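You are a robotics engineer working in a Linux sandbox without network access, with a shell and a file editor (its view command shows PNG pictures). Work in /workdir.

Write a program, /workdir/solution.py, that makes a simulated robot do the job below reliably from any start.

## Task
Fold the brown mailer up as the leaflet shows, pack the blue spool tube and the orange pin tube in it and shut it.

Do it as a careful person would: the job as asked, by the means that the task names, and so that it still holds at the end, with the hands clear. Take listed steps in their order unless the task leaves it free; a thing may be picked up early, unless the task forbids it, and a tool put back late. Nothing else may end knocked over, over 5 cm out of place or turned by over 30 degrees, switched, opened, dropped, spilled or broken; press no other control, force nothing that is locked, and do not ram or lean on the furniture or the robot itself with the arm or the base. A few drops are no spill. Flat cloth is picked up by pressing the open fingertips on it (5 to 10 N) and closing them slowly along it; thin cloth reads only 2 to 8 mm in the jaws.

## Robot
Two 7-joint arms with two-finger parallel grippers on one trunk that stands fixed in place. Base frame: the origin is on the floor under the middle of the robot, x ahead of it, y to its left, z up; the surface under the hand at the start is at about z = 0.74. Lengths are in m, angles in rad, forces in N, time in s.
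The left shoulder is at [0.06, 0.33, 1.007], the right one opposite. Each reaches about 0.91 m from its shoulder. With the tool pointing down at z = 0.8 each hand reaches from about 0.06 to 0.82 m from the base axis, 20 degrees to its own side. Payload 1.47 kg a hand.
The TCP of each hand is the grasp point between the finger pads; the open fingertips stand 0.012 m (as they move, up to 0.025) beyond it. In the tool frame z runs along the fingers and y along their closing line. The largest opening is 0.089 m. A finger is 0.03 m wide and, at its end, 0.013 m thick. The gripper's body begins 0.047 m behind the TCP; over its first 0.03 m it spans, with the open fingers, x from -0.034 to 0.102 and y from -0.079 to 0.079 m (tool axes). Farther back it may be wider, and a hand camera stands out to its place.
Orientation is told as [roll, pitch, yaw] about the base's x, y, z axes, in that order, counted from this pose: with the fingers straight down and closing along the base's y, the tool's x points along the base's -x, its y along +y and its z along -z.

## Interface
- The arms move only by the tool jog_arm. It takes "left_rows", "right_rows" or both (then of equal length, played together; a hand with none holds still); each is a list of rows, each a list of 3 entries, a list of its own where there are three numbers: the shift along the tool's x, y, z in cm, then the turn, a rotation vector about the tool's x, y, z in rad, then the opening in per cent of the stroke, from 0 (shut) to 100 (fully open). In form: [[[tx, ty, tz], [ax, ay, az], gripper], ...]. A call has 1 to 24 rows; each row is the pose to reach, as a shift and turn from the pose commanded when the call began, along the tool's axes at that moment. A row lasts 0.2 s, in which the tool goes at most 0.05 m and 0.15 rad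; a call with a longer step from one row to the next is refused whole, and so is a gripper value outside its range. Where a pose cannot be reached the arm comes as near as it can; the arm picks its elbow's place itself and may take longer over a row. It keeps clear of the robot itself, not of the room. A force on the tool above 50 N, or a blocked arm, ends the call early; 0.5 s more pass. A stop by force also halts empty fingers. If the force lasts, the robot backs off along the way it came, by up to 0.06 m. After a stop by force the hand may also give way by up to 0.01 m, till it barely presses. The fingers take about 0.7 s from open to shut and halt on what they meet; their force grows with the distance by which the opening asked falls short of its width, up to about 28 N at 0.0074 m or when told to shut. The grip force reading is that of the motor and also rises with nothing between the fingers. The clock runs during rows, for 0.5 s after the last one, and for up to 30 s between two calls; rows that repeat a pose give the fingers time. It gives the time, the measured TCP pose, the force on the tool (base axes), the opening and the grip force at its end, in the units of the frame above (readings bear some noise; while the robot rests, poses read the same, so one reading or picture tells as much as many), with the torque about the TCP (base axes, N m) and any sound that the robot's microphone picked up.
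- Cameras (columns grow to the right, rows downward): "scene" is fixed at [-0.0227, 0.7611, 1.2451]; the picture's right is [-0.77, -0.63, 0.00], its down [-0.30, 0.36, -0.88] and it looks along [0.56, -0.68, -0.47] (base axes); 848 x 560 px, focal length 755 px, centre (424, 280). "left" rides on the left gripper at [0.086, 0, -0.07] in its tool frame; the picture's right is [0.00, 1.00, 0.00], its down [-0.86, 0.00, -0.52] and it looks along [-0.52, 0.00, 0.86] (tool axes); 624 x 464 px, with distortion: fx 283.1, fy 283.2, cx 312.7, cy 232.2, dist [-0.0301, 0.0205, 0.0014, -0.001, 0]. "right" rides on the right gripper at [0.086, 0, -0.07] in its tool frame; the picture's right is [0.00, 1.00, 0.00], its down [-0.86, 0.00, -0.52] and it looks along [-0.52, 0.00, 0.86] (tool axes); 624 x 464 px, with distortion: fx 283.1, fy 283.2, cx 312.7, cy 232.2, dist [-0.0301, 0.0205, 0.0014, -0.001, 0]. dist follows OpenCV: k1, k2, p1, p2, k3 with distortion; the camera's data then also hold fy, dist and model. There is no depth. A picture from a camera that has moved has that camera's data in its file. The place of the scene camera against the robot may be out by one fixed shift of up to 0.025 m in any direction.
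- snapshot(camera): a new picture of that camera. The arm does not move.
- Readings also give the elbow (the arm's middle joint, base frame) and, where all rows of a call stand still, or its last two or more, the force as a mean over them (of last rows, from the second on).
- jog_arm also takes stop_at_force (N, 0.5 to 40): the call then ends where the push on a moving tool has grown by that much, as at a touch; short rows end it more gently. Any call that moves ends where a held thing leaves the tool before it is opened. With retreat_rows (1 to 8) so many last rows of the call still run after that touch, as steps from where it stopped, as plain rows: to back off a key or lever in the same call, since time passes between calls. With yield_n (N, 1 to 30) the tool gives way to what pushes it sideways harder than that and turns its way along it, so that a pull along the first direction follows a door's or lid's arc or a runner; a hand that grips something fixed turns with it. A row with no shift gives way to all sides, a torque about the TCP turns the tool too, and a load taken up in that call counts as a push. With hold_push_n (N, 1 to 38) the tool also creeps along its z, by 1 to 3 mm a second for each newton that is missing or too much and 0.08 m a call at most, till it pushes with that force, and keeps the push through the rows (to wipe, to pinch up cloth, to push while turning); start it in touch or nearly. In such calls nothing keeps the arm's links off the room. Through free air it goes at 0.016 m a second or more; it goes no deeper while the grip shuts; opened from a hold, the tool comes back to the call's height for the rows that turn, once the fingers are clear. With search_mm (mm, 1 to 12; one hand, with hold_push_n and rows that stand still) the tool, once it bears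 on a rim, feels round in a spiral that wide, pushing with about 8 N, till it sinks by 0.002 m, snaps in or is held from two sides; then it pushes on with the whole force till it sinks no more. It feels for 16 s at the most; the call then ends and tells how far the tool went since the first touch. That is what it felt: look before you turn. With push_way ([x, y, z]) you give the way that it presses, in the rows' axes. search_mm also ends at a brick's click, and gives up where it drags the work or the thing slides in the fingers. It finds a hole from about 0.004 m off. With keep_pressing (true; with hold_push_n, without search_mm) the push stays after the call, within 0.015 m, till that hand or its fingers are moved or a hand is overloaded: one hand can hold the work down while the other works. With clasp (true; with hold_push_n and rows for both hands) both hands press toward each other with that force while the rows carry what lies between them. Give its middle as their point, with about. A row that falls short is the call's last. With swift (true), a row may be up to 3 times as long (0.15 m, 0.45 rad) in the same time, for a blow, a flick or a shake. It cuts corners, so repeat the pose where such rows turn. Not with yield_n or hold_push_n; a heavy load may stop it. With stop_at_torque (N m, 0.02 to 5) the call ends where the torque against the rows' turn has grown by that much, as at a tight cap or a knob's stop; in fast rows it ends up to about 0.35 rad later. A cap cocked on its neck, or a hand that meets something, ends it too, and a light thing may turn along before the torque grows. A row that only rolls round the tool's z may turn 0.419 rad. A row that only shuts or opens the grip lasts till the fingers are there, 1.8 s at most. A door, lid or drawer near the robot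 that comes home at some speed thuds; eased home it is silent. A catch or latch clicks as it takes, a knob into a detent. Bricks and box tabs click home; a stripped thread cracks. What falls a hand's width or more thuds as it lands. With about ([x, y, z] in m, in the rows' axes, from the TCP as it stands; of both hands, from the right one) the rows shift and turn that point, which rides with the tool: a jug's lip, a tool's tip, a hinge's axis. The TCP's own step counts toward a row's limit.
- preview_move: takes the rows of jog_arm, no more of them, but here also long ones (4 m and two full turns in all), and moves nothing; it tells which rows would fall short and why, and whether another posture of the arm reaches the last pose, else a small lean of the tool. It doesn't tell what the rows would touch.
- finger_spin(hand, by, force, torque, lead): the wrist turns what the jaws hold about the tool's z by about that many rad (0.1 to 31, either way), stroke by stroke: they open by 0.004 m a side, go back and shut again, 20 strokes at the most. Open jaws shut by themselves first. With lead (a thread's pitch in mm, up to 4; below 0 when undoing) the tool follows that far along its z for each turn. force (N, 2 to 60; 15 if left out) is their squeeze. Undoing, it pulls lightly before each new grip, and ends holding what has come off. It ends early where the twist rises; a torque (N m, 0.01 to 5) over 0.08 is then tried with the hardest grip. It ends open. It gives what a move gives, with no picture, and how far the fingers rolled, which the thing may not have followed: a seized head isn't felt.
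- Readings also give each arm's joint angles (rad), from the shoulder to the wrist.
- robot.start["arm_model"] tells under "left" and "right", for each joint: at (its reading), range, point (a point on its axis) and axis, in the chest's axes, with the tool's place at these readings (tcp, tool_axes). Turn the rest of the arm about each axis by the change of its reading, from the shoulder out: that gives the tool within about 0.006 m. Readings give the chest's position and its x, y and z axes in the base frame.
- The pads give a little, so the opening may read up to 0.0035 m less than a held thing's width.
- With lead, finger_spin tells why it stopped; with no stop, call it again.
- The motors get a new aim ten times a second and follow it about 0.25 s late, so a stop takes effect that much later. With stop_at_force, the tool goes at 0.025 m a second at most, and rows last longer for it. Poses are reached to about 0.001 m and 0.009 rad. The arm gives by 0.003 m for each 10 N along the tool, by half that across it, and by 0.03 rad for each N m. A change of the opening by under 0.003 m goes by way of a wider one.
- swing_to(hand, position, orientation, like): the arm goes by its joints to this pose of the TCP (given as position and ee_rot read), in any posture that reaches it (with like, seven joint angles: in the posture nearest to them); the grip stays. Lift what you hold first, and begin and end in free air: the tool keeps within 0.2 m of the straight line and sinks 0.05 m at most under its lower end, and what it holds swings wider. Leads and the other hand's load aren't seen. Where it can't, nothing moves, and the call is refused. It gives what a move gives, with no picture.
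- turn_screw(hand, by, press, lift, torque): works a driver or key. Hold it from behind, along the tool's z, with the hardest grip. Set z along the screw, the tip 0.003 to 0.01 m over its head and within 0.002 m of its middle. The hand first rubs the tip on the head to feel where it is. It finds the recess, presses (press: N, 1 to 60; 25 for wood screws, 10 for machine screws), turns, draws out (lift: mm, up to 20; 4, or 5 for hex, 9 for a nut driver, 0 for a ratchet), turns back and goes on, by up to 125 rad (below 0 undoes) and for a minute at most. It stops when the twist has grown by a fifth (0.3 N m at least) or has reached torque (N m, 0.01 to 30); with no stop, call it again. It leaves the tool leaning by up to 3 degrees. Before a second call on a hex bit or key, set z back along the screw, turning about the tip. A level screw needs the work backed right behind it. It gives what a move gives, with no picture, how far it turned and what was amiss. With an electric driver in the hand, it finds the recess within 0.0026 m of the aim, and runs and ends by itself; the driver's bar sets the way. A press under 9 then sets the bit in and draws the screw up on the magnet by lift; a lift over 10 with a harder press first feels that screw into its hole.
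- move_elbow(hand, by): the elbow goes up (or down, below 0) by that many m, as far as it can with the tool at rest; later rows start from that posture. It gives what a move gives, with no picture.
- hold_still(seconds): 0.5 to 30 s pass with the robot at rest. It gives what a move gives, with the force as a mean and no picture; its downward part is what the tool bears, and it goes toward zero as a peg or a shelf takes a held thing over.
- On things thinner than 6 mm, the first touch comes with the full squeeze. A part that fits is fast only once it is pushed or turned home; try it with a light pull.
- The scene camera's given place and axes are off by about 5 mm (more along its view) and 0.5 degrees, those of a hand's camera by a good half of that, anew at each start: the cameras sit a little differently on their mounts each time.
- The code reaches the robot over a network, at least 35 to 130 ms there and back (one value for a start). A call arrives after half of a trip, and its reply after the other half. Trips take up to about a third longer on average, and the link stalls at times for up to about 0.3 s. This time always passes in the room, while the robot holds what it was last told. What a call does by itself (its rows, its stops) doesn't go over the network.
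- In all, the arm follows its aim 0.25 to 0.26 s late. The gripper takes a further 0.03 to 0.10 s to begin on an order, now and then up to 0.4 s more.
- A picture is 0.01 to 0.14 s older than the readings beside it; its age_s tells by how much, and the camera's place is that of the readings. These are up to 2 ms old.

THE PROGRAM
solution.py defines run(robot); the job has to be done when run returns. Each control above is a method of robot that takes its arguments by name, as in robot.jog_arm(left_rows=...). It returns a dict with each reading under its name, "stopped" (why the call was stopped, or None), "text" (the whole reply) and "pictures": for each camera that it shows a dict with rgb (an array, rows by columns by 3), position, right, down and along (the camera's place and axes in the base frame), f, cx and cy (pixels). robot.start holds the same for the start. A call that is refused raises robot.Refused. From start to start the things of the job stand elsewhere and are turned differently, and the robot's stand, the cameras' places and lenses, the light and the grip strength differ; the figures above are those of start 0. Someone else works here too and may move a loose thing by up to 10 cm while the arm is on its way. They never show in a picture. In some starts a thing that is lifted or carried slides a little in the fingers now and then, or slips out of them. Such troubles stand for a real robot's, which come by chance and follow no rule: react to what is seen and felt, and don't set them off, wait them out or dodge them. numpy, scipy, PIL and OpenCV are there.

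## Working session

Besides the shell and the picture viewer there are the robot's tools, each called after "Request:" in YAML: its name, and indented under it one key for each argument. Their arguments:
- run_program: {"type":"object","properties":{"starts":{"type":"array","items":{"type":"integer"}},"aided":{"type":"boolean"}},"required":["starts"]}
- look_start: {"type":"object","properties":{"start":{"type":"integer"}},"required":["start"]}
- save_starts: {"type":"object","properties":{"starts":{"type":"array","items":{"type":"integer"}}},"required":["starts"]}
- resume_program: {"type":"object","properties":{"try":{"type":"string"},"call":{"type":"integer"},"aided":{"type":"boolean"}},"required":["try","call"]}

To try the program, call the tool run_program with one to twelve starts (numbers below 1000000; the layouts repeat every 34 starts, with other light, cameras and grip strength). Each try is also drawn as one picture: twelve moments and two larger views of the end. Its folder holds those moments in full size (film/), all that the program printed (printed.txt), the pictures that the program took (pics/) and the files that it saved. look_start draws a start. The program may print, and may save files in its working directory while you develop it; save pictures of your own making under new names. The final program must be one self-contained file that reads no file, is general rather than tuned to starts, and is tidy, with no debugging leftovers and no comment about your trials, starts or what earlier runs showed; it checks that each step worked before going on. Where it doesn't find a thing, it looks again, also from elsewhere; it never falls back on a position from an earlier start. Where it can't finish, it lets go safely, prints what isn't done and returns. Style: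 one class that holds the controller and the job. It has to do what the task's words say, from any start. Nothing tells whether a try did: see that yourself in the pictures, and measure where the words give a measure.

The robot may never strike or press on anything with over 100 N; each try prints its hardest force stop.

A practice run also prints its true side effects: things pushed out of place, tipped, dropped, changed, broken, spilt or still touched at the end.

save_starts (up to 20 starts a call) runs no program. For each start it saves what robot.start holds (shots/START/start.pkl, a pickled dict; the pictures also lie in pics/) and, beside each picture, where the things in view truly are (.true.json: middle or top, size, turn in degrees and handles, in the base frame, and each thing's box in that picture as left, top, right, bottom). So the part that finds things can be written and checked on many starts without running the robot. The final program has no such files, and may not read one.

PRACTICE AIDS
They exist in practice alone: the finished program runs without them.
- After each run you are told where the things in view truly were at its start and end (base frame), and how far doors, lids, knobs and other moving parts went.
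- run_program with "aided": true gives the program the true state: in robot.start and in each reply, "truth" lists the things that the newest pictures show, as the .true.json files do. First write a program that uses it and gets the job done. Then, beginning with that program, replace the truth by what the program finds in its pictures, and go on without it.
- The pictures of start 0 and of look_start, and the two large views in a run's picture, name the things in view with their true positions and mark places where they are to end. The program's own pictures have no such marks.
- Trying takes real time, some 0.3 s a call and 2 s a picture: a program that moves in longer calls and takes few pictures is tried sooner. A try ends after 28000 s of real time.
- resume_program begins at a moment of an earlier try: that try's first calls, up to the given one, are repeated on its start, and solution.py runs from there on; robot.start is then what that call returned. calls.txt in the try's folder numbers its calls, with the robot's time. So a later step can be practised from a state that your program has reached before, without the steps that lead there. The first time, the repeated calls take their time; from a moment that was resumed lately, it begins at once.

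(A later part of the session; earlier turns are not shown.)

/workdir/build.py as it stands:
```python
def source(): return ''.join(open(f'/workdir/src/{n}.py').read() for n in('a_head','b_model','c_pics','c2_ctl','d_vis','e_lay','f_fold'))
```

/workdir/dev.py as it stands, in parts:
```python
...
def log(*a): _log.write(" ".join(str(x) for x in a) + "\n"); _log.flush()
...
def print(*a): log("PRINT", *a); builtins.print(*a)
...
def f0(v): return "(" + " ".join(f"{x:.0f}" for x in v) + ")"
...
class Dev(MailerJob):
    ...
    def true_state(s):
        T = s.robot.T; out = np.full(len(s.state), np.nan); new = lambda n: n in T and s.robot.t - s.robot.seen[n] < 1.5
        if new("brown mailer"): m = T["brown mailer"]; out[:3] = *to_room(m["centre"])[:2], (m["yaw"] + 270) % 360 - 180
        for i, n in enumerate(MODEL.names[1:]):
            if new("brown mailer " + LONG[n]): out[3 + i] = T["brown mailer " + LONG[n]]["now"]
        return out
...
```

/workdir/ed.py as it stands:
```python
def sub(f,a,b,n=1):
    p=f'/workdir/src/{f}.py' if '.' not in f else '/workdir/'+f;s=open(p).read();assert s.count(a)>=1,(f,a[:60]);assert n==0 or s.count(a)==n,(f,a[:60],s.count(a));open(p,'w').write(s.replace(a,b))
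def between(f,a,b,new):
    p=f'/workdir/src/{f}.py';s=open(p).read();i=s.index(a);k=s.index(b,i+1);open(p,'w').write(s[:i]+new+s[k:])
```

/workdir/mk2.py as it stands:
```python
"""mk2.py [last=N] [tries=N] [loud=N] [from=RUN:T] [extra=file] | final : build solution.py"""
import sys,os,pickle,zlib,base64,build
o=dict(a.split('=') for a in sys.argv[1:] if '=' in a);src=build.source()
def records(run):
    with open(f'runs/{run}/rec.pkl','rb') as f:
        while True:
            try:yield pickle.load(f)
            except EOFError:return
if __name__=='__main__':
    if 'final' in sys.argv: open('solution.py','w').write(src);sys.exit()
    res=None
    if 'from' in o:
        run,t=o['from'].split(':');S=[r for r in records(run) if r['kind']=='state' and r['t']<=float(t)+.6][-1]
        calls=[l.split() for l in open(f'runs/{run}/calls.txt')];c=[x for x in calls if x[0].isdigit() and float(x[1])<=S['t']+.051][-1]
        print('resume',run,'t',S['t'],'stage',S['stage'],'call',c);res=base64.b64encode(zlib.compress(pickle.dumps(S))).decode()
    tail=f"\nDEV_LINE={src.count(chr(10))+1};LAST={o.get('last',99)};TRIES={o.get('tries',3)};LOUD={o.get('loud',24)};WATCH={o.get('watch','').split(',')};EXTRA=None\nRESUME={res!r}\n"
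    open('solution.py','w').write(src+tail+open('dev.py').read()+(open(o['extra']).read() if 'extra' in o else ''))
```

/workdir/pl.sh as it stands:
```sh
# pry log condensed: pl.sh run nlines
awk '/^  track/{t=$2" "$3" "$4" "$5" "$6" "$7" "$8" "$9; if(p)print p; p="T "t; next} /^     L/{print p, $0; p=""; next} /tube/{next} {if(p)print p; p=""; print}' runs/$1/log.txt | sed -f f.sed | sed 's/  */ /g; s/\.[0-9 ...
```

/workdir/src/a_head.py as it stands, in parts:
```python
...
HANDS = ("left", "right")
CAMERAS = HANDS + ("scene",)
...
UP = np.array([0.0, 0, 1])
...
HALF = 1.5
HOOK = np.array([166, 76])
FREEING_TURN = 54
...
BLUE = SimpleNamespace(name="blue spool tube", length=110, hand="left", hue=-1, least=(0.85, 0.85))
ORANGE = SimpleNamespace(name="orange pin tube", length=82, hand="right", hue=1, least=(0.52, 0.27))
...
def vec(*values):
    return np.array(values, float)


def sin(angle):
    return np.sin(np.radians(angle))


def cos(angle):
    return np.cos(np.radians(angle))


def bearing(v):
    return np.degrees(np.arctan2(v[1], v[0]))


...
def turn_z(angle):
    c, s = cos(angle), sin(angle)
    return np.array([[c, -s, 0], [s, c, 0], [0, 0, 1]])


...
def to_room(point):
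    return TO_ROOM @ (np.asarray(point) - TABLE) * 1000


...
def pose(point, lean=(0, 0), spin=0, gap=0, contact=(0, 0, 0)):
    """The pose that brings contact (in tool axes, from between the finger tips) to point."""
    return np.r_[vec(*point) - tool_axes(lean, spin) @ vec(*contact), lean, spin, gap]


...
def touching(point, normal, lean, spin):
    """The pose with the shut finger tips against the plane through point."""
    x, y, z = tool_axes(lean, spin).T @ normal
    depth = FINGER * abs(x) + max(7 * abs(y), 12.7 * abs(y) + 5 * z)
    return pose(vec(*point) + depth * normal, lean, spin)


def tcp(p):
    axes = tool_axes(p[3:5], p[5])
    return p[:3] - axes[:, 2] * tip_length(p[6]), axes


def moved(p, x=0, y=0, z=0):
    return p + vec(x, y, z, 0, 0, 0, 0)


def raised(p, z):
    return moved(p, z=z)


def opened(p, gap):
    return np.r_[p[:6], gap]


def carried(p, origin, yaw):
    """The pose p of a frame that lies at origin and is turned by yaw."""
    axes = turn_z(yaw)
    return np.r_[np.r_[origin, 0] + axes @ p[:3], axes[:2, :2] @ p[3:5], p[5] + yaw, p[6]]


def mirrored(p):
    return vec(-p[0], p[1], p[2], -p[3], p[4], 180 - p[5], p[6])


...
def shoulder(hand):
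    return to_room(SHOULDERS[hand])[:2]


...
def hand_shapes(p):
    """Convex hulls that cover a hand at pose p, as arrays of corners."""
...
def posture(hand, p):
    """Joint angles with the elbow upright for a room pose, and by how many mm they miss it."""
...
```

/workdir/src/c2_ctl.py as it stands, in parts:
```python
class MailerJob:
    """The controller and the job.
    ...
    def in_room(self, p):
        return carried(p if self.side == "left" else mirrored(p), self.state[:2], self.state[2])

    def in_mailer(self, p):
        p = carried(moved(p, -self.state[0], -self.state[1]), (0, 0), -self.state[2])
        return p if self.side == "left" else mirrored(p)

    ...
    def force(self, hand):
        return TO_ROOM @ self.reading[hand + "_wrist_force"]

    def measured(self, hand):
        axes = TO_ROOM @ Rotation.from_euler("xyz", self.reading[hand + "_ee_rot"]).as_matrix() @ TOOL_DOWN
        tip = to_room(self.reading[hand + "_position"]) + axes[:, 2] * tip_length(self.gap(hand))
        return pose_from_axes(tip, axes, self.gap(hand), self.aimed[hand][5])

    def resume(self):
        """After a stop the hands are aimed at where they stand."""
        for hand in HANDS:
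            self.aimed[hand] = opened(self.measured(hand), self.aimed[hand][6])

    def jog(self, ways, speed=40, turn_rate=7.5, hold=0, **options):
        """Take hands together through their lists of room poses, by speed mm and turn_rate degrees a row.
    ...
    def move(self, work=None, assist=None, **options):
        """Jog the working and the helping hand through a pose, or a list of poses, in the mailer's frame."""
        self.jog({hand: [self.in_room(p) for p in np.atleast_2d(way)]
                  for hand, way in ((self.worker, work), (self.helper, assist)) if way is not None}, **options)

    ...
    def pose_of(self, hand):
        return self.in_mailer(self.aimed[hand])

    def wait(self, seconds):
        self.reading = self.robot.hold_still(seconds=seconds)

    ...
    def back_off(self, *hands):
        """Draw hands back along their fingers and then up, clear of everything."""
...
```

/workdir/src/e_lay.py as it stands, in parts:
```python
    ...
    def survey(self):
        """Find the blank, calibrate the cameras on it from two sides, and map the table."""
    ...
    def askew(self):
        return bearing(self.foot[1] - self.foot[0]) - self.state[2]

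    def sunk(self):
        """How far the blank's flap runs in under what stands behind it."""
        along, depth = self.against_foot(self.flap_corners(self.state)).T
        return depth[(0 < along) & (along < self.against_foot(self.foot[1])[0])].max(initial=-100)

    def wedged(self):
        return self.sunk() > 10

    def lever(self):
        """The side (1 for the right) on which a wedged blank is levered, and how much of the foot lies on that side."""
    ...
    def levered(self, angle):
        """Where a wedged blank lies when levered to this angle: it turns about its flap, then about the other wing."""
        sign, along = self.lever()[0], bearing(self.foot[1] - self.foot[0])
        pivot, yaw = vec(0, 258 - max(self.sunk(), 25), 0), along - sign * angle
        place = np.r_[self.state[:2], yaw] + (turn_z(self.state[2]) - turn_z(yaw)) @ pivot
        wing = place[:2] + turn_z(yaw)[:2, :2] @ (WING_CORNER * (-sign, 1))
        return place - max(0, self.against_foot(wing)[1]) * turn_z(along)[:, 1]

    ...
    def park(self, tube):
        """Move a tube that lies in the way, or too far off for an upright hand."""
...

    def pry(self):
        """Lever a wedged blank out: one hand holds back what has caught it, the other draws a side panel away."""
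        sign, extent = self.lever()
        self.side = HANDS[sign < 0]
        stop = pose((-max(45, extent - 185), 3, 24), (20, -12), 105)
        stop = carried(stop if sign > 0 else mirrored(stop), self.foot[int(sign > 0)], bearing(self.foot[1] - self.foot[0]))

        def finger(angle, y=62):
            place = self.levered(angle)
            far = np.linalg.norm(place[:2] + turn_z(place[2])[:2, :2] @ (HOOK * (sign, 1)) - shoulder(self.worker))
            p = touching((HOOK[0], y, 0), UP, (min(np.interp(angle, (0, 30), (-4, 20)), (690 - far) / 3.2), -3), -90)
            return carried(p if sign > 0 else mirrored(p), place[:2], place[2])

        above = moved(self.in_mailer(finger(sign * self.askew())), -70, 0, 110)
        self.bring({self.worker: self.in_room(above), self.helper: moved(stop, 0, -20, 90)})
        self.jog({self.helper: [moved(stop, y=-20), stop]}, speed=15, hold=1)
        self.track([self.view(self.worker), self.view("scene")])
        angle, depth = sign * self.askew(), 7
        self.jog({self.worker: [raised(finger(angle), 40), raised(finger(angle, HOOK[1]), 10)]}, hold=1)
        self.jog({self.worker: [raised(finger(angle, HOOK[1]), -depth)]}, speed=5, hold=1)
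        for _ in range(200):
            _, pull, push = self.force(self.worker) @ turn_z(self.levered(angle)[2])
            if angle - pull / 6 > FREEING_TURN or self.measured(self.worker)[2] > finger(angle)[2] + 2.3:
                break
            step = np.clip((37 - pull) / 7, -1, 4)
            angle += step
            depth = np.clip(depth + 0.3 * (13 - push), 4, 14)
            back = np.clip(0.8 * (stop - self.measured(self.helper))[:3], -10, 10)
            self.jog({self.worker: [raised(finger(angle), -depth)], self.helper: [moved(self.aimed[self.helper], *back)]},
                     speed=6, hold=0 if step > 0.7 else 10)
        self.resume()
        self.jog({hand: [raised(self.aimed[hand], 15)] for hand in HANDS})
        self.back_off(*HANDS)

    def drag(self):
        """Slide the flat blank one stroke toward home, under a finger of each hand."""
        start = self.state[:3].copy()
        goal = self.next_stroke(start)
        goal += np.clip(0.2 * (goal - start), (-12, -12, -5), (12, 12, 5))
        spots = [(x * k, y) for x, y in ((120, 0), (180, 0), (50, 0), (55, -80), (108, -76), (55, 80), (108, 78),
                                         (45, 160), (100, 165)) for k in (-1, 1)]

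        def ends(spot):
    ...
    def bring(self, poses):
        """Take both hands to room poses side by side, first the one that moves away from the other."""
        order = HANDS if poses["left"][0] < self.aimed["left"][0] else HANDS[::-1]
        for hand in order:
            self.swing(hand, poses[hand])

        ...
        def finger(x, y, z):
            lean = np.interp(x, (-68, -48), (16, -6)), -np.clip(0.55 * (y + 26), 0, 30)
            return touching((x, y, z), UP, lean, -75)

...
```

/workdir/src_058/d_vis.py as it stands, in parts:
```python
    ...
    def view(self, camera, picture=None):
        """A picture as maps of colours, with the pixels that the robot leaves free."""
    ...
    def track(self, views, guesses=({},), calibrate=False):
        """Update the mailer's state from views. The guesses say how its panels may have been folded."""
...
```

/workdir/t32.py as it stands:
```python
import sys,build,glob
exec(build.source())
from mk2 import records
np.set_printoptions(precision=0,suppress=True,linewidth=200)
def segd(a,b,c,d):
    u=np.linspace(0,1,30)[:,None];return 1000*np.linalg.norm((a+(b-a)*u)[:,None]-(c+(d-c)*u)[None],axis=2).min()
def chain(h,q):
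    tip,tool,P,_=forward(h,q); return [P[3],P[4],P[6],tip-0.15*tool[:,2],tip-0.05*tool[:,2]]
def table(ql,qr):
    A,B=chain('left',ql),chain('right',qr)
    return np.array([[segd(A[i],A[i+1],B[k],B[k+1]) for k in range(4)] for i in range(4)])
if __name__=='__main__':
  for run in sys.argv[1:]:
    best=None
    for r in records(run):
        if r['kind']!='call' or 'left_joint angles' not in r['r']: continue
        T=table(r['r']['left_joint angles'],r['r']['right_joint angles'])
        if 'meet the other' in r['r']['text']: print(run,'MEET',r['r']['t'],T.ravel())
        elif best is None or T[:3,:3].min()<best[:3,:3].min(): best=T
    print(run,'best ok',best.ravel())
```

```bash
cd /workdir; cat > t30.py <<'EOF'
import build,geo
exec(build.source())
from t32 import table
n=vec(0,cos(35),-sin(35))
res=[]
for hl in (-4,-9):
 for lx in (24,30,36):
  for ly in (-12,-15,-18):
    for spin in (90,105,120):
        p=pose((160,210+3,24),(lx,ly),spin)
        b=[((s-(0,210,0))@n).max() for s in hand_shapes(p)]
        board=max(b[3],b[6])-max(b[:3]+[b[5],b[8]])
        f=touching((166,76,0),UP,(hl,-3),-90)
        hh=geo.hh((*tcp(f),0),(*tcp(p),0))[0]
        if min(board,hh)<5: continue
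        arm=[];q7=[]
        for st in ((-92,465,-3),(-104,492,-10),(-123,483,-14)):
            ql=posture('left',carried(f,st[:2],st[2]))[0];qr=posture('right',carried(p,st[:2],st[2]))[0]
            arm.append(round(table(ql,qr)[:3,:3].min()));q7.append(round(ql[6],2))
        res.append((hl,lx,ly,spin,round(board),round(hh),arm,float(min(q7))))
for r in res: print(r)
EOF
python3 t30.py
```

```text
(-4, 24, -12, 105, 10, 13, [116, 118, 120], -2.75)
(-4, 24, -12, 120, 8, 8, [116, 118, 120], -2.75)
(-4, 24, -15, 105, 17, 10, [107, 110, 111], -2.75)
(-4, 30, -12, 105, 8, 17, [127, 128, 128], -2.75)
(-4, 30, -15, 90, 5, 8, [119, 119, 119], -2.75)
(-4, 30, -15, 105, 15, 11, [119, 119, 119], -2.75)
(-4, 30, -18, 90, 12, 9, [111, 111, 111], -2.75)
(-4, 30, -18, 105, 17, 6, [111, 111, 111], -2.75)
(-4, 36, -12, 105, 6, 17, [140, 140, 140], -2.75)
(-4, 36, -15, 105, 8, 11, [132, 132, 132], -2.75)
(-4, 36, -18, 90, 8, 14, [125, 125, 125], -2.75)
(-4, 36, -18, 105, 10, 8, [125, 125, 125], -2.75)
(-9, 24, -12, 105, 10, 17, [128, 131, 132], -2.89)
(-9, 24, -12, 120, 8, 10, [128, 131, 132], -2.89)
(-9, 24, -15, 90, 9, 7, [120, 122, 124], -2.89)
(-9, 24, -15, 105, 17, 11, [120, 122, 124], -2.89)
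(-9, 24, -15, 120, 11, 6, [120, 122, 124], -2.89)
(-9, 24, -18, 90, 15, 8, [112, 114, 117], -2.89)
(-9, 24, -18, 105, 23, 6, [112, 114, 117], -2.89)
(-9, 30, -12, 105, 8, 17, [140, 140, 141], -2.89)
(-9, 30, -15, 90, 5, 17, [132, 132, 132], -2.89)
(-9, 30, -15, 105, 15, 12, [132, 132, 132], -2.89)
(-9, 30, -18, 90, 12, 14, [124, 125, 124], -2.89)
(-9, 30, -18, 105, 17, 7, [124, 125, 124], -2.89)
(-9, 36, -12, 105, 6, 18, [153, 153, 153], -2.89)
(-9, 36, -15, 105, 8, 15, [146, 146, 145], -2.89)
(-9, 36, -18, 90, 8, 16, [139, 139, 139], -2.89)
(-9, 36, -18, 105, 10, 11, [139, 139, 139], -2.89)
```

```bash
cd /workdir; cat > /tmp/e1.py <<'EOF'
from ed import *
sub('e_lay',"3, 24), (20, -12), 105)","3, 24), (34, -12), 105)")
sub('e_lay',"(0, 30), (-4, 20)","(0, 30), (-9, 20)")
sub('e_lay',"angle, depth = sign * self.askew(), 7","angle, depth, pull = sign * self.askew(), 8, 0")
between('e_lay',"            _, pull, push = self.force(self.worker) @ turn_z(self.levered","            back = np.clip(0.8",'''            before = pull
            _, pull, push = self.force(self.worker) @ turn_z(self.levered(angle)[2])
            if angle - pull / 6 > FREEING_TURN or pull < before - 18 or self.measured(self.worker)[2] > finger(angle)[2] + 3:
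                break
            step = np.clip((37 - pull) / 8, -1, 4)
            angle += step
            depth = np.clip(depth + 0.4 * (13 - push) + 0.5 * step * (pull < before + 1 or 2), 4, 36)
''')
sub('e_lay',"depth + 0.4 * (13 - push) + 0.5 * step * (pull < before + 1 or 2), 4, 36)","depth + 0.45 * (14 - push), 6, 36)")
EOF
PYTHONPATH=. python3 /tmp/e1.py; python3 mk2.py last=1 extra=x7.py loud=45
```

```text
(no output)
```

Request:
run_program:
  starts: [0,14,22]
  aided: true

```text
start 0: the program ran to its end; ended at 180 s after 116 calls; force stops 2, the hardest at 50 N; side effects: none; picture: runs/062_start0/film.png
truly, at the start (base frame, m): brown mailer middle [0.44, 0.126, 0.742], turned -102.0 degrees; blue spool tube middle [0.382, 0.394, 0.753], turned 134.0 degrees; brown mailer inside top [0.444, 0.125, 0.743], turned -102.0 degrees; orange pin tube middle [0.481, -0.125, 0.753], turned 177.0 degrees; brown mailer left inner wall middle [0.478, 0.305, 0.742], turned to 0.1 degrees (shut 90.0, open 0.0); brown mailer left wall top middle [0.471, 0.273, 0.742], turned to -0.2 degrees (shut 90.0, open 0.0); brown mailer right inner wall middle [0.403, -0.053, 0.742], turned to 0.1 degrees (shut 90.0, open 0.0); brown mailer left outer wall middle [0.464, 0.241, 0.742], turned to -0.4 degrees (shut 90.0, open 0.0); brown mailer right wall top middle [0.409, -0.022, 0.742], turned to 0.1 degrees (shut 90.0, open 0.0); brown mailer right back ear middle [0.496, 0.004, 0.742], turned to 0.8 degrees (shut 90.0, open 0.0); brown mailer right outer wall middle [0.416, 0.01, 0.741], turned to 0.4 degrees (shut 90.0, open 0.0); brown mailer left front ear middle [0.384, 0.247, 0.742], turned to -0.0 degrees (shut 90.0, open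 0.0); brown mailer left back ear middle [0.54, 0.215, 0.742], turned to -0.0 degrees (shut 90.0, open 0.0); brown mailer right lid wing middle [0.577, -0.004, 0.742], turned to 0.5 degrees (shut 90.0, open 0.0); brown mailer right front ear middle [0.34, 0.037, 0.742], turned to 0.6 degrees (shut 90.0, open 0.0); brown mailer back wall middle [0.52, 0.109, 0.742], turned to -0.0 degrees (shut 90.0, open 0.0)
truly, at the end (base frame, m): brown mailer middle [0.468, 0.089, 0.742], turned -91.0 degrees; blue spool tube middle [0.43, 0.47, 0.753], turned 180.0 degrees; brown mailer inside top [0.472, 0.089, 0.743], turned -91.0 degrees; orange pin tube middle [0.659, -0.24, 0.753], turned 180.0 degrees; brown mailer left wall top middle [0.472, 0.24, 0.742], turned to -0.1 degrees (shut 90.0, open 0.0); brown mailer right wall top middle [0.465, -0.062, 0.742], turned to -0.1 degrees (shut 90.0, open 0.0); brown mailer left outer wall middle [0.471, 0.207, 0.742], turned to -0.1 degrees (shut 90.0, open 0.0); brown mailer left inner wall middle [0.473, 0.272, 0.742], turned to 0.2 degrees (shut 90.0, open 0.0); brown mailer right outer wall middle [0.466, -0.029, 0.742], turned to 0.1 degrees (shut 90.0, open 0.0); brown mailer right inner wall middle [0.464, -0.094, 0.742], turned to 0.2 degrees (shut 90.0, open 0.0); brown mailer right back ear middle [0.545, -0.02, 0.742], turned to 0.6 degrees (shut 90.0, open 0.0); brown mailer left back ear middle [0.551, 0.195, 0.742], turned to -0.0 degrees (shut 90.0, open 0.0); brown mailer left front ear middle [0.391, 0.198, 0.742], turned to 0.1 degrees (shut 90.0, open 0.0); brown mailer right front ear middle [0.386, -0.016, 0.742], turned to 0.4 degrees (shut 90.0, open 0.0); brown mailer right lid wing middle [0.627,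 -0.013, 0.743], turned to 0.8 degrees (shut 90.0, open 0.0); brown mailer left lid wing middle [0.631, 0.184, 0.743], turned to -0.0 degrees (shut 90.0, open 0.0)
truly, parts that move: brown mailer left inner wall turns from 90 (shut) to 0 (open) degrees: 0.1 at the start, 0.1 to 0.3 on the way, 0.2 at the end; brown mailer left wall top turns from 90 (shut) to 0 (open) degrees: -0.2 at the start, -0.3 to 0.1 on the way, -0.1 at the end; brown mailer right inner wall turns from 90 (shut) to 0 (open) degrees: 0.1 at the start, -1.7 to 1.3 on the way, 0.2 at the end; brown mailer left outer wall turns from 90 (shut) to 0 (open) degrees: -0.4 at the start, -0.7 to 0.3 on the way, -0.1 at the end; brown mailer right wall top turns from 90 (shut) to 0 (open) degrees: 0.1 at the start, -1.3 to 0.7 on the way, -0.1 at the end; brown mailer right back ear turns from 90 (shut) to 0 (open) degrees: 0.8 at the start, 0.6 to 1 on the way, 0.6 at the end; brown mailer right outer wall turns from 90 (shut) to 0 (open) degrees: 0.4 at the start, -0.2 to 2.1 on the way, 0.1 at the end; brown mailer left front ear turns from 90 (shut) to 0 (open) degrees: -0 at the start, -0 to 0.1 on the way, 0.1 at the end
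Stopped: enough. Not done: lay out the blank.

start 14: the program ran to its end; ended at 252 s after 175 calls; force stops 0; side effects: none; picture: runs/062_start14/film.png
truly, at the start (base frame, m): brown mailer middle [0.492, -0.027, 0.742], turned -88.0 degrees; blue spool tube middle [0.482, 0.264, 0.753], turned 66.0 degrees; brown mailer inside top [0.496, -0.027, 0.744], turned -88.0 degrees; orange pin tube middle [0.416, -0.441, 0.753], turned 117.0 degrees; brown mailer left inner wall middle [0.485, 0.155, 0.742], turned to 0.1 degrees (shut 90.0, open 0.0); brown mailer left wall top middle [0.487, 0.123, 0.742], turned to 0.1 degrees (shut 90.0, open 0.0); brown mailer left front ear middle [0.409, 0.077, 0.742], turned to 1.2 degrees (shut 90.0, open 0.0); brown mailer left outer wall middle [0.488, 0.09, 0.742], turned to 0.8 degrees (shut 90.0, open 0.0); brown mailer left back ear middle [0.568, 0.083, 0.742], turned to 0.6 degrees (shut 90.0, open 0.0); brown mailer front wall middle [0.412, -0.031, 0.742], turned to -0.0 degrees (shut 90.0, open 0.0); brown mailer left lid wing middle [0.649, 0.077, 0.742], turned to 0.6 degrees (shut 90.0, open 0.0); brown mailer back wall middle [0.574, -0.024, 0.742], turned to -0.0 degrees (shut 90.0, open 0.0); brown mailer right front ear middle [0.417, -0.138, 0.743], turned to -0.0 degrees (shut 90.0, open 0.0); brown mailer right inner wall middle [0.5, -0.21, 0.744], turned to -0.0 degrees (shut 90.0, open 0.0); brown mailer right wall top middle [0.498, -0.178, 0.743], turned to -0.1 degrees (shut 90.0, open 0.0); brown mailer right outer wall middle [0.497, -0.145, 0.743], turned to -0.4 degrees (shut 90.0, open 0.0)
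truly, at the end (base frame, m): brown mailer middle [0.46, 0.156, 0.759], turned -121.0 degrees; blue spool tube middle [0.479, 0.425, 0.753], turned 180.0 degrees; brown mailer inside top [0.463, 0.154, 0.76], turned -121.0 degrees; orange pin tube middle [0.416, -0.441, 0.753], turned 117.0 degrees; brown mailer left front ear middle [0.448, 0.288, 0.775], turned to 1.0 degrees (shut 90.0, open 0.0); brown mailer left outer wall middle [0.52, 0.257, 0.757], turned to 0.3 degrees (shut 90.0, open 0.0); brown mailer front wall middle [0.392, 0.196, 0.777], turned to 0.0 degrees (shut 90.0, open 0.0); brown mailer left wall top middle [0.537, 0.286, 0.757], turned to 0.1 degrees (shut 90.0, open 0.0); brown mailer right back ear middle [0.473, 0.023, 0.749], turned to -0.0 degrees (shut 90.0, open 0.0); brown mailer left inner wall middle [0.553, 0.313, 0.757], turned to 0.0 degrees (shut 90.0, open 0.0); brown mailer right lid wing middle [0.547, -0.01, 0.747], turned to -0.0 degrees (shut 90.0, open 0.0); brown mailer right outer wall middle [0.399, 0.055, 0.757], turned to -9.0 degrees (shut 90.0, open 0.0); brown mailer right inner wall middle [0.366, 0.0, 0.757], turned to 16.8 degrees (shut 90.0, open 0.0); brown mailer right wall top middle [0.382, 0.027, 0.753], turned to 1.2 degrees (shut 90.0, open 0.0); brown mailer left back ear middle [0.582, 0.208, 0.746], turned to 0.7 degrees (shut 90.0, open 0.0); brown mailer right front ear middle [0.339, 0.103, 0.779], turned to 0.6 degrees (shut 90.0, open 0.0)
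truly, parts that move: brown mailer left inner wall turns from 90 (shut) to 0 (open) degrees: 0.1 at the start, 0 to 0.1 on the way, 0 at the end; brown mailer left wall top turns from 90 (shut) to 0 (open) degrees: 0.1 at the start, 0.1 to 0.1 on the way, 0.1 at the end; brown mailer left front ear turns from 90 (shut) to 0 (open) degrees: 1.2 at the start, 1 to 1.2 on the way, 1 at the end; brown mailer left outer wall turns from 90 (shut) to 0 (open) degrees: 0.8 at the start, 0.3 to 0.8 on the way, 0.3 at the end; brown mailer left back ear turns from 90 (shut) to 0 (open) degrees: 0.6 at the start, 0.6 to 0.7 on the way, 0.7 at the end; brown mailer front wall turns from 90 (shut) to 0 (open) degrees: -0 at the start, -0 to 0.1 on the way, 0 at the end; brown mailer left lid wing turns from 90 (shut) to 0 (open) degrees: 0.6 at the start, 0.3 to 0.8 on the way, 0.3 at the end; brown mailer back wall turns from 90 (shut) to 0 (open) degrees: -0 at the start, -0 to 35.8 on the way, 11.1 at the end
Stopped: no flat blank is to be seen. Not done: lay out the blank.

start 22: the program ran to its end; ended at 232 s after 159 calls; force stops 2, the hardest at 50 N; side effects: none; picture: runs/062_start22/film.png
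truly, at the start (base frame, m): brown mailer middle [0.474, 0.183, 0.742], turned -119.0 degrees; blue spool tube middle [0.413, 0.409, 0.753], turned -59.0 degrees; brown mailer inside top [0.477, 0.181, 0.744], turned -119.0 degrees; orange pin tube middle [0.483, -0.335, 0.753], turned -20.0 degrees; brown mailer right back ear middle [0.491, 0.051, 0.742], turned to 0.9 degrees (shut 90.0, open 0.0); brown mailer right lid wing middle [0.566, 0.019, 0.742], turned to 0.6 degrees (shut 90.0, open 0.0); brown mailer right inner wall middle [0.385, 0.023, 0.742], turned to 0.1 degrees (shut 90.0, open 0.0); brown mailer right wall top middle [0.4, 0.051, 0.742], turned to 0.1 degrees (shut 90.0, open 0.0); brown mailer right outer wall middle [0.416, 0.08, 0.742], turned to 0.7 degrees (shut 90.0, open 0.0); brown mailer back wall middle [0.545, 0.144, 0.742], turned to -0.0 degrees (shut 90.0, open 0.0); brown mailer lid middle [0.614, 0.105, 0.743], turned to 0.2 degrees (shut 90.0, open 0.0); brown mailer right front ear middle [0.352, 0.128, 0.742], turned to 0.8 degrees (shut 90.0, open 0.0); brown mailer tuck flap middle [0.68, 0.069, 0.744], turned to 1.7 degrees (shut 90.0, open 0.0); brown mailer front wall middle [0.403, 0.222, 0.742], turned to -0.0 degrees (shut 90.0, open 0.0); leaflet middle [0.782, 0.045, 0.873], turned -101.0 degrees; brown mailer left front ear middle [0.456, 0.316, 0.743], turned to -0.0 degrees (shut 90.0, open 0.0)
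truly, at the end (base frame, m): brown mailer middle [0.499, 0.167, 0.742], turned -98.0 degrees; blue spool tube middle [0.478, 0.54, 0.753], turned 0.0 degrees; brown mailer inside top [0.503, 0.167, 0.743], turned -98.0 degrees; orange pin tube middle [0.481, -0.346, 0.753], turned 0.0 degrees; brown mailer left outer wall middle [0.515, 0.284, 0.742], turned to -0.0 degrees (shut 90.0, open 0.0); brown mailer right inner wall middle [0.474, -0.014, 0.742], turned to 0.2 degrees (shut 90.0, open 0.0); brown mailer left wall top middle [0.52, 0.317, 0.741], turned to -0.1 degrees (shut 90.0, open 0.0); brown mailer right wall top middle [0.478, 0.018, 0.742], turned to -0.1 degrees (shut 90.0, open 0.0); brown mailer left front ear middle [0.435, 0.285, 0.742], turned to 0.1 degrees (shut 90.0, open 0.0); brown mailer right outer wall middle [0.483, 0.051, 0.742], turned to 0.1 degrees (shut 90.0, open 0.0); brown mailer left inner wall middle [0.524, 0.349, 0.741], turned to 0.2 degrees (shut 90.0, open 0.0); brown mailer left back ear middle [0.592, 0.263, 0.742], turned to 0.1 degrees (shut 90.0, open 0.0); brown mailer right back ear middle [0.563, 0.05, 0.742], turned to 0.7 degrees (shut 90.0, open 0.0); brown mailer front wall middle [0.419, 0.179, 0.742], turned to 0.4 degrees (shut 90.0, open 0.0); brown mailer back wall middle [0.579, 0.156, 0.742], turned to 0.3 degrees (shut 90.0, open 0.0); brown mailer right front ear middle [0.406, 0.072, 0.742], turned to 0.5 degrees (shut 90.0, open 0.0)
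truly, parts that move: brown mailer right back ear turns from 90 (shut) to 0 (open) degrees: 0.9 at the start, 0.6 to 1.1 on the way, 0.7 at the end; brown mailer right lid wing turns from 90 (shut) to 0 (open) degrees: 0.6 at the start, 0.6 to 1.1 on the way, 0.8 at the end; brown mailer right inner wall turns from 90 (shut) to 0 (open) degrees: 0.1 at the start, -3.1 to 0.7 on the way, 0.2 at the end; brown mailer right wall top turns from 90 (shut) to 0 (open) degrees: 0.1 at the start, -2.7 to 0.3 on the way, -0.1 at the end; brown mailer right outer wall turns from 90 (shut) to 0 (open) degrees: 0.7 at the start, -3.9 to 6.3 on the way, 0.1 at the end; brown mailer back wall turns from 90 (shut) to 0 (open) degrees: -0 at the start, -2.2 to 3.3 on the way, 0.3 at the end; brown mailer lid turns from 90 (shut) to 0 (open) degrees: 0.2 at the start, -0.2 to 3.5 on the way, 0.7 at the end; brown mailer right front ear turns from 90 (shut) to 0 (open) degrees: 0.8 at the start, 0.4 to 1.2 on the way, 0.5 at the end
Stopped: enough. Not done: lay out the blank.
```

```bash
cd /workdir; for s in 0 14 22; do echo "#### $s"; sh pl.sh 062_start$s 70 | grep -v '^ edge'; done
```

```text
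#### 0
== 0 find the things t=0 real=0
 survey 20 (-124 453 -11) err(0 -1 0) sh0.93
== 1 lay out the blank t=20 real=31
> park l 20
> park l 43
> lay_out l 62
 survey 82 (-98 460 -4) err(0 -1 0) sh0.93
PRY (1, np.float64(246.81152514348406)) (-245 687 165 651) sunk 46
 t82 B (-99 462 -5) L (-33 764 -5) foot 210 rel 0 old lF(0 1 0) (-152 5 220) rF(1 0 1) (147 31 220)
T 93 (-90 466 -3) err(0 -0 -0) sh0.87
 t99 a2 d8 B (-94 463 -4) L (-33 767 -3) foot 210 rel 1 lF(2 7 8) (160 64 2) rF(1 -4 5) (183 209 25)
 t102 a10 d12 B (-116 460 -9) L (-35 768 -3) foot 217 rel 6 lF(5 10 10) (160 62 1) rF(-0 -4 4) (185 230 24)
 104 pry:1047 lF(1 1 4) g0 rF(-2 -1 1) g0 row 3 (left hand): 50 N 
 t104 a16 d15 B (-92 465 -3) L (-37 768 -3) foot 209 rel 0 lF(1 1 4) (131 26 6) rF(-2 -1 1) (184 203 25)
 SETBACK row 3 (left hand): 50 N 
T 111 (-92 463 -2) err(0 -1 0) sh0.80
> lay_out l 111
 survey 128 (-92 463 -2) err(0 -1 0) sh0.93
PRY (1, np.float64(251.73966436266605)) (-250 684 170 662) sunk 46
 t128 B (-93 465 -3) L (-37 769 -3) foot 210 rel 0 old lF(-1 1 -0) (-150 7 220) rF(-1 -0 0) (149 23 220)
T 139 (-85 468 -1) err(-0 -1 -0) sh0.85
 t145 a2 d9 B (-89 467 -2) L (-38 772 -1) foot 209 rel 1 lF(2 8 7) (161 63 2) rF(-0 -6 5) (184 208 25)
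 t148 a10 d13 B (-110 462 -7) L (-40 773 -1) foot 217 rel 6 lF(4 7 16) (161 63 1) rF(-0 -3 3) (187 231 24)
 149 pry:1047 lF(0 -0 -0) g0 rF(0 -0 0) g0 row 2 (left hand): 50 N 
 SETBACK row 2 (left hand): 50 N 
T 156 (-89 467 -1) err(-0 -1 -0) sh0.80
> lay_out l 156
 survey 173 (-88 466 -1) err(0 -1 -0) sh0.93
PRINT Stopped: enough. Not done: lay out the blank.
== end t=180 real=251
#### 14
== 0 find the things t=0 real=0
 survey 14 (28 491 2) err(1 -0 0) tilt1 sh0.93
== 1 lay out the blank t=14 real=18
> park l 14
> lay_out l 39
 survey 59 (28 492 2) err(1 0 0) tilt1 sh0.93
PRY (1, np.float64(265.33687515792315)) (-130 721 285 745) sunk 22
 no leaflet
T 70 (38 499 4) err(1 -0 -0) tilt1
 t75 a3 d10 B (34 498 4) L (70 833 4) foot 235 rel 0 lF(6 10 7) (161 62 3) rF(-2 -6 3) (186 231 24)
 t78 a10 d19 B (11 502 0) L (65 836 2) foot 236 rel 2 lF(14 30 8) (160 63 2) rF(-12 -29 10) (187 238 24)
 t85 a12 d25 B (5 506 -3) L (72 841 1) foot 238 rel 4 lF(14 31 13) (159 64 2) rF(-10 -26 10) (188 248 24)
 t88 a14 d24 B (-1 506 -4) L (73 841 1) foot 238 rel 5 lF(12 31 14) (160 64 2) rF(-9 -25 9) (190 251 24)
 t92 a15 d23 B (-8 506 -5) L (73 841 1) foot 238 rel 6 lF(11 32 13) (160 62 2) rF(-7 -27 11) (192 254 24)
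 t96 a17 d23 B (-14 506 -7) L (72 841 1) foot 239 rel 8 lF(11 33 11) (159 65 2) rF(-5 -28 10) (189 262 23)
 t99 a18 d23 B (-18 507 -8) L (72 842 1) foot 240 rel 9 lF(10 33 12) (159 64 2) rF(-3 -26 9) (188 265 24)
 t103 a19 d24 B (-23 506 -9) L (72 842 1) foot 241 rel 10 lF(10 32 14) (159 65 2) rF(-2 -23 8) (188 270 24)
 t106 a21 d24 B (-29 505 -10) L (71 841 1) foot 242 rel 11 lF(8 34 14) (159 65 2) rF(-1 -28 9) (188 274 24)
 t110 a22 d22 B (-35 504 -11) L (70 840 1) foot 243 rel 12 lF(8 36 11) (160 64 3) rF(-1 -29 10) (188 279 24)
 t114 a23 d23 B (-38 503 -12) L (70 840 1) foot 245 rel 13 lF(6 33 14) (160 65 3) rF(-3 -25 10) (187 285 24)
 t117 a24 d22 B (-42 501 -13) L (70 838 2) foot 245 rel 15 lF(7 36 12) (159 65 3) rF(-1 -27 11) (186 291 24)
 t121 a25 d22 B (-46 500 -14) L (70 838 2) foot 247 rel 16 lF(7 35 12) (159 65 3) rF(1 -27 10) (185 296 24)
 t125 a26 d21 B (-53 497 -15) L (68 835 3) foot 247 rel 18 lF(4 33 13) (160 63 4) rF(1 -24 9) (185 304 24)
 t129 a28 d20 B (-60 494 -16) L (67 834 3) foot 250 rel 19 lF(4 32 14) (161 62 4) rF(1 -26 10) (185 311 24)
 t132 a30 d19 B (-67 491 -18) L (65 832 4) foot 253 rel 22 lF(4 32 11) (160 63 4) rF(2 -25 11) (179 323 24)
 t136 a32 d18 B (-75 488 -20) L (64 829 5) foot 255 rel 25 lF(4 31 12) (161 64 4) rF(2 -23 11) (175 334 24)
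 t139 a35 d20 B (-85 488 -23) L (65 828 5) foot 260 rel 28 lF(1 33 14) (160 64 4) rF(4 -27 13) (167 348 24)
 t143 a37 d18 B (-94 484 -25) L (63 825 7) foot 263 rel 32 lF(0 27 14) (161 64 4) rF(3 -21 13) (161 361 25)
 t148 a41 d19 B (-104 482 -26) L (60 823 7) foot 265 rel 33 lF(2 35 14) (162 62 4) rF(4 -29 16) (161 368 24)
 t152 a42 d19 B (-107 481 -27) L (60 823 7) foot 269 rel 34 lF(3 37 12) (161 63 4) rF(2 -30 15) (157 373 24)
 t156 a43 d20 B (-109 481 -28) L (60 824 7) foot 273 rel 35 lF(2 37 13) (161 64 4) rF(2 -31 17) (152 378 24)
 t160 a43 d20 B (-111 480 -28) L (60 824 7) foot 274 rel 35 lF(1 37 12) (161 63 4) rF(1 -31 16) (154 380 24)
 t163 a44 d20 B (-114 480 -29) L (61 824 7) foot 276 rel 36 lF(2 36 12) (161 63 4) rF(1 -31 17) (151 385 24)
 t167 a45 d20 B (-117 480 -30) L (61 824 7) foot 280 rel 37 lF(2 37 13) (161 64 5) rF(1 -27 17) (147 390 24)
 t170 a46 d20 B (-120 480 -30) L (61 824 7) foot 279 rel 37 lF(2 36 12) (162 61 4) rF(1 -27 16) (150 391 24)
 t174 a47 d19 B (-124 479 -31) L (60 823 7) foot 282 rel 38 lF(2 35 12) (162 62 4) rF(2 -26 15) (146 396 24)
 t178 a48 d19 B (-112 487 -31) L (64 827 9) foot 276 rel 40 lF(0 21 13) (152 40 5) rF(0 -12 12) (142 388 24)
 t181 a55 d14 B (-118 483 -30) L (48 818 10) foot 267 rel 40 lF(6 13 15) (143 13 4) rF(1 -5 4) (149 386 22)
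PRINT Stopped: no flat blank is to be seen. Not done: lay out the blank.
== end t=252 real=271
#### 22
== 0 find the things t=0 real=0
 survey 14 (-184 481 -29) err(-1 0 0) tilt1 sh0.93
== 1 lay out the blank t=14 real=24
> park l 14
> park l 37
> lay_out l 55
 survey 74 (-127 483 -14) err(-1 0 0) sh0.92
PRY (1, np.float64(211.5561297071511)) (-270 732 135 646) sunk 47
 t74 B (-126 483 -15) L (-45 782 -11) foot 213 rel 4 old lF(-0 -1 -0) (-139 -38 220) rF(-0 1 -1) (151 39 220)
T 85 (-112 490 -10) err(-1 0 0) sh0.86
 t91 a3 d9 B (-116 487 -11) L (-54 787 -11) foot 210 rel 0 lF(2 8 8) (160 63 2) rF(1 -7 6) (170 207 25)
 t95 a14 d13 B (-154 486 -21) L (-57 788 -11) foot 222 rel 10 lF(4 12 16) (161 66 1) rF(0 -6 5) (166 248 24)
 t98 a22 d14 B (-200 488 -28) L (-60 787 -10) foot 234 rel 18 lF(2 13 18) (179 60 3) rF(1 -6 7) (177 288 23)
 t101 a28 d13 B (-234 493 -33) L (-60 788 -9) foot 243 rel 24 lF(2 10 17) (195 60 3) rF(0 -3 2) (186 319 22)
 t105 a39 d8 B (-256 490 -35) L (-66 784 -8) foot 248 rel 27 lF(3 6 13) (187 35 4) rF(0 -1 2) (187 338 24)
 t109 a50 d6 B (-266 493 -37) L (-68 784 -9) foot 251 rel 28 lF(4 6 12) (165 2 5) rF(0 -3 2) (186 347 24)
 t112 a57 d7 B (-170 494 -9) L (-70 788 -9) foot 210 rel 0 lF(-0 1 -0) (18 -103 12) rF(0 1 0) (235 204 37)
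 survey 135 (-171 495 -9) err(-0 1 -0) sh0.92
T 135 (-171 495 -9) err(-0 1 -0) sh0.92
> lay_out l 135
> park l 135
 survey 178 (-171 494 -9) err(-1 0 -0) sh0.92
PRY (1, np.float64(240.3035562536354)) (-290 728 100 665) sunk 47
 t178 B (-170 494 -9) L (-70 788 -9) foot 210 rel 0 old lF(0 1 0) (-99 -16 220) rF(-1 -0 -0) (198 31 220)
T 190 (-161 500 -7) err(-0 0 -0) sh0.85
 t196 a2 d8 B (-165 497 -8) L (-71 793 -8) foot 210 rel 0 lF(2 5 8) (160 63 2) rF(0 -1 1) (183 206 25)
 t198 a10 d12 B (-190 495 -14) L (-73 795 -8) foot 218 rel 6 lF(4 7 12) (161 64 1) rF(-1 -2 3) (185 234 24)
 200 pry:1047 lF(1 2 -1) g0 rF(-0 -1 0) g0 row 3 (left hand): 50 N 
 SETBACK row 3 (left hand): 50 N 
 200 back_off:696 lF(1 -0 3) g0 rF(0 -1 1) g0 row 2 (left hand): 50 N 
T 207 (-169 499 -8) err(-0 0 -0) sh0.81
> lay_out l 207
 survey 224 (-168 499 -7) err(-0 0 0) sh0.92
PRINT Stopped: enough. Not done: lay out the blank.
== end t=232 real=325
```

```bash
cd /workdir
cat > t33.py <<'EOF'
import sys,build
exec(build.source())
from mk2 import records
from t32 import table
np.set_printoptions(precision=2,suppress=True,linewidth=200)
for run,t in (('062_start0',111),('062_start14',60),('062_start22',136),('062_start22',56)):
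    d=[r for r in records(run) if r['kind']=='state' and r['d'].get('foot') is not None and r['t']<t+1][-1]['d']
    j=MailerJob.__new__(MailerJob); j.__dict__.update(d); print(run,j.state[:3],j.sunk(),j.askew(),j.lever())
    for lean in (0,8):
      out=[]
      for a in (0,10,20,30,40,50,58):
        pl=j.levered(a); f=carried(touching((170,62,0),UP,(lean,-2),-90),pl[:2],pl[2]); q,e=posture('left',f); out.append('%.2f/%.0f'%(q[6],e))
      print('  ',lean,*out)
EOF
python3 t33.py
```

```text
062_start0 [-92.64 463.82  -2.83] 51.122532960705946 -2.2287329095886563 (1, np.float64(250.18466566991827))
   0 -2.47/0 -2.66/0 -2.84/0 -3.04/0 -3.05/43 -3.05/117 -3.05/197
   8 -2.35/0 -2.49/0 -2.62/0 -2.75/0 -2.91/0 -3.05/16 -3.05/78
062_start14 [ 28.89 491.91   2.19] 21.452988921578598 1.1694356053491117 (1, np.float64(270.2377798920192))
   0 -2.26/0 -2.43/0 -2.61/0 -2.79/0 -2.98/0 -3.05/21 -3.05/51
   8 -2.23/30 -2.35/0 -2.49/0 -2.63/0 -2.76/0 -2.92/0 -3.05/3
062_start22 [-171.23  495.2    -9.25] 47.55458028190992 0.2278255781283267 (1, np.float64(245.21353241768503))
   0 -2.65/0 -2.86/0 -3.05/2 -3.05/44 -3.05/107 -3.05/208 -3.05/297
   8 -2.49/0 -2.65/0 -2.80/0 -2.97/0 -3.05/30 -3.05/111 -3.05/201
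062_start22 [-183.98  481.26  -29.34] 36.18993238059076 18.389470697629342 (1, np.float64(189.17731487997025))
   0 -2.56/0 -2.76/0 -2.99/0 -3.05/28 -3.05/81 -3.05/161 -3.05/254
   8 -2.41/0 -2.57/0 -2.74/0 -2.91/0 -3.05/12 -3.05/78 -3.05/159
```

```bash
cd /workdir; cat > /tmp/e1.py <<'EOF'
from ed import *
between('e_lay','    def pry','    def drag','''    def pry(self):
        """Lever a wedged blank out: one hand holds back what has caught it, the other draws a side panel away."""
        sign, extent = self.lever()
        self.side = HANDS[sign < 0]
        stop = pose((-max(45, extent - 190), 3, 24), (34, -12), 105)
        stop = carried(stop if sign > 0 else mirrored(stop), self.foot[int(sign > 0)], bearing(self.foot[1] - self.foot[0]))

        def finger(angle, y=62):
            place = self.levered(angle)
            far = np.linalg.norm(place[:2] + turn_z(place[2])[:2, :2] @ (HOOK * (sign, 1)) - shoulder(self.worker))
            lean = min(np.interp(angle, (0, 8, 30, 54), (-9, 0, 0, 12)), (700 - far) / 3.2)
            p = touching((HOOK[0], y, 0), UP, (lean, -2), -90)
            return carried(p if sign > 0 else mirrored(p), place[:2], place[2])

        above = moved(self.in_mailer(finger(sign * self.askew())), -70, 0, 110)
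        self.bring({self.worker: self.in_room(above), self.helper: moved(stop, 0, -20, 90)})
        self.jog({self.helper: [moved(stop, y=-20), stop]}, speed=15, hold=1)
        self.track([self.view(self.worker), self.view("scene")])
        angle, depth = sign * self.askew(), DEPTH
        self.jog({self.worker: [raised(finger(angle), 40), raised(finger(angle, HOOK[1]), 10)]}, hold=1)
        angle += 5
        self.jog({self.worker: [raised(finger(angle - 5, HOOK[1]), -depth)] * 2 + [raised(finger(angle), -depth)]}, speed=6)
        if np.linalg.norm(self.force(self.helper)) < 11:
            way = np.linspace(angle, FREEING_TURN + 3, ROWS + 1)[1:]
            self.jog({self.worker: [raised(finger(a), -depth) for a in way]}, speed=50, turn_rate=8.5)
        else:
            most = 0
            for _ in range(200):
                _, pull, push = self.force(self.worker) @ turn_z(self.levered(angle)[2])
                most = max(most, pull)
                if angle - pull / 6 > FREEING_TURN or pull < most - 12:
                    break
                angle += np.clip((37 - pull) / 8, -1, 2)
                depth = np.clip(depth + 0.45 * (14 - push), 6, 36)
                goal = np.r_[finger(angle)[:3] - depth * UP, finger(angle - pull / 6)[3:]]
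                back = np.clip(0.8 * (stop - self.measured(self.helper))[:3], -6, 6)
                self.jog({self.worker: [goal], self.helper: [moved(self.aimed[self.helper], *back)]}, speed=6, hold=4)
        self.resume()
        self.jog({self.worker: [raised(self.aimed[self.worker], 15)], self.helper: [moved(self.aimed[self.helper], 0, -8, 8)]})
        self.back_off(*HANDS)

''')
sub('a_head',"HOOK = np.array([166, 76])","HOOK = np.array([172, 76])\nDEPTH, ROWS = 8, 10")
EOF
PYTHONPATH=. python3 /tmp/e1.py
cat > x8.py <<'EOF'

def _leaf(s, tag=""):
    L = s.robot.T.get("leaflet"); t = s.true_state()
    if not L: return log("     no leaflet")
    c = to_room(L["centre"]); a = L["yaw"] + 90
    foot = c[:2] + turn_z(a)[:2, :2] @ (0, -96.5); rel = turn_z(-t[2])[:2, :2] @ (foot - t[:2]); y = rel[1] - rel[0] * np.tan(np.radians(a - t[2]))
    log(f"   t{s.robot.t:.0f} {tag} B", f0(t[:3]), "L", f0(np.r_[c[:2], a]), "foot %.0f rel %.0f" % (y, a - t[2]), "old" * (s.robot.t - s.robot.seen["leaflet"] > .1),
        *(f"{h[0]}F{f0(s.force(h) @ turn_z(t[2]))} {f0((s.measured(h)[:3] - np.r_[t[:2], 0]) @ turn_z(t[2]))}" for h in (s.worker, s.helper)))
    s.tfoot = np.array([foot + turn_z(a)[:2, :2] @ (x, 0) for x in (-210, 210)])
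_jog = Dev.jog
def _j(s, ways, *a, **k):
    f = sys._getframe(1)
    try: _jog(s, ways, *a, **k)
    finally:
        L = f.f_locals
        if f.f_code.co_name == "pry" and ("way" in L or "push" in L) and s.robot.t > getattr(s, "tl", 0) + 9:
            s.tl = s.robot.t; s.robot.snapshot(camera="scene"); _leaf(s, "a%.0f d%.0f" % (L["angle"], L["depth"]))
Dev.jog = _j
def EXTRA(s):
    global DEPTH, ROWS
    s.move(*(opened(s.pose_of(h), 0) for h in (s.worker, s.helper)))
    s.survey()
    for tube in (BLUE, ORANGE): s.park(tube)
    s.survey()
    for DEPTH, ROWS in ((8, 9), (4, 9), (12, 9), (8, 16), (4, 16), (8, 9)):
        log("PRY", DEPTH, ROWS, s.lever(), "sunk %.0f" % s.sunk())
        try: s.pry()
        except Setback as e: log("  SETBACK", str(e)[:60]); s.back_off(*HANDS)
        s.wait(2); s.track([s.view(c) for c in CAMERAS]); _leaf(s, "after"); s.foot = getattr(s, "tfoot", s.foot)
        if not s.wedged(): log("FREE"); break
EOF
python3 mk2.py last=1 extra=x8.py loud=45
```

```text
(no output)
```

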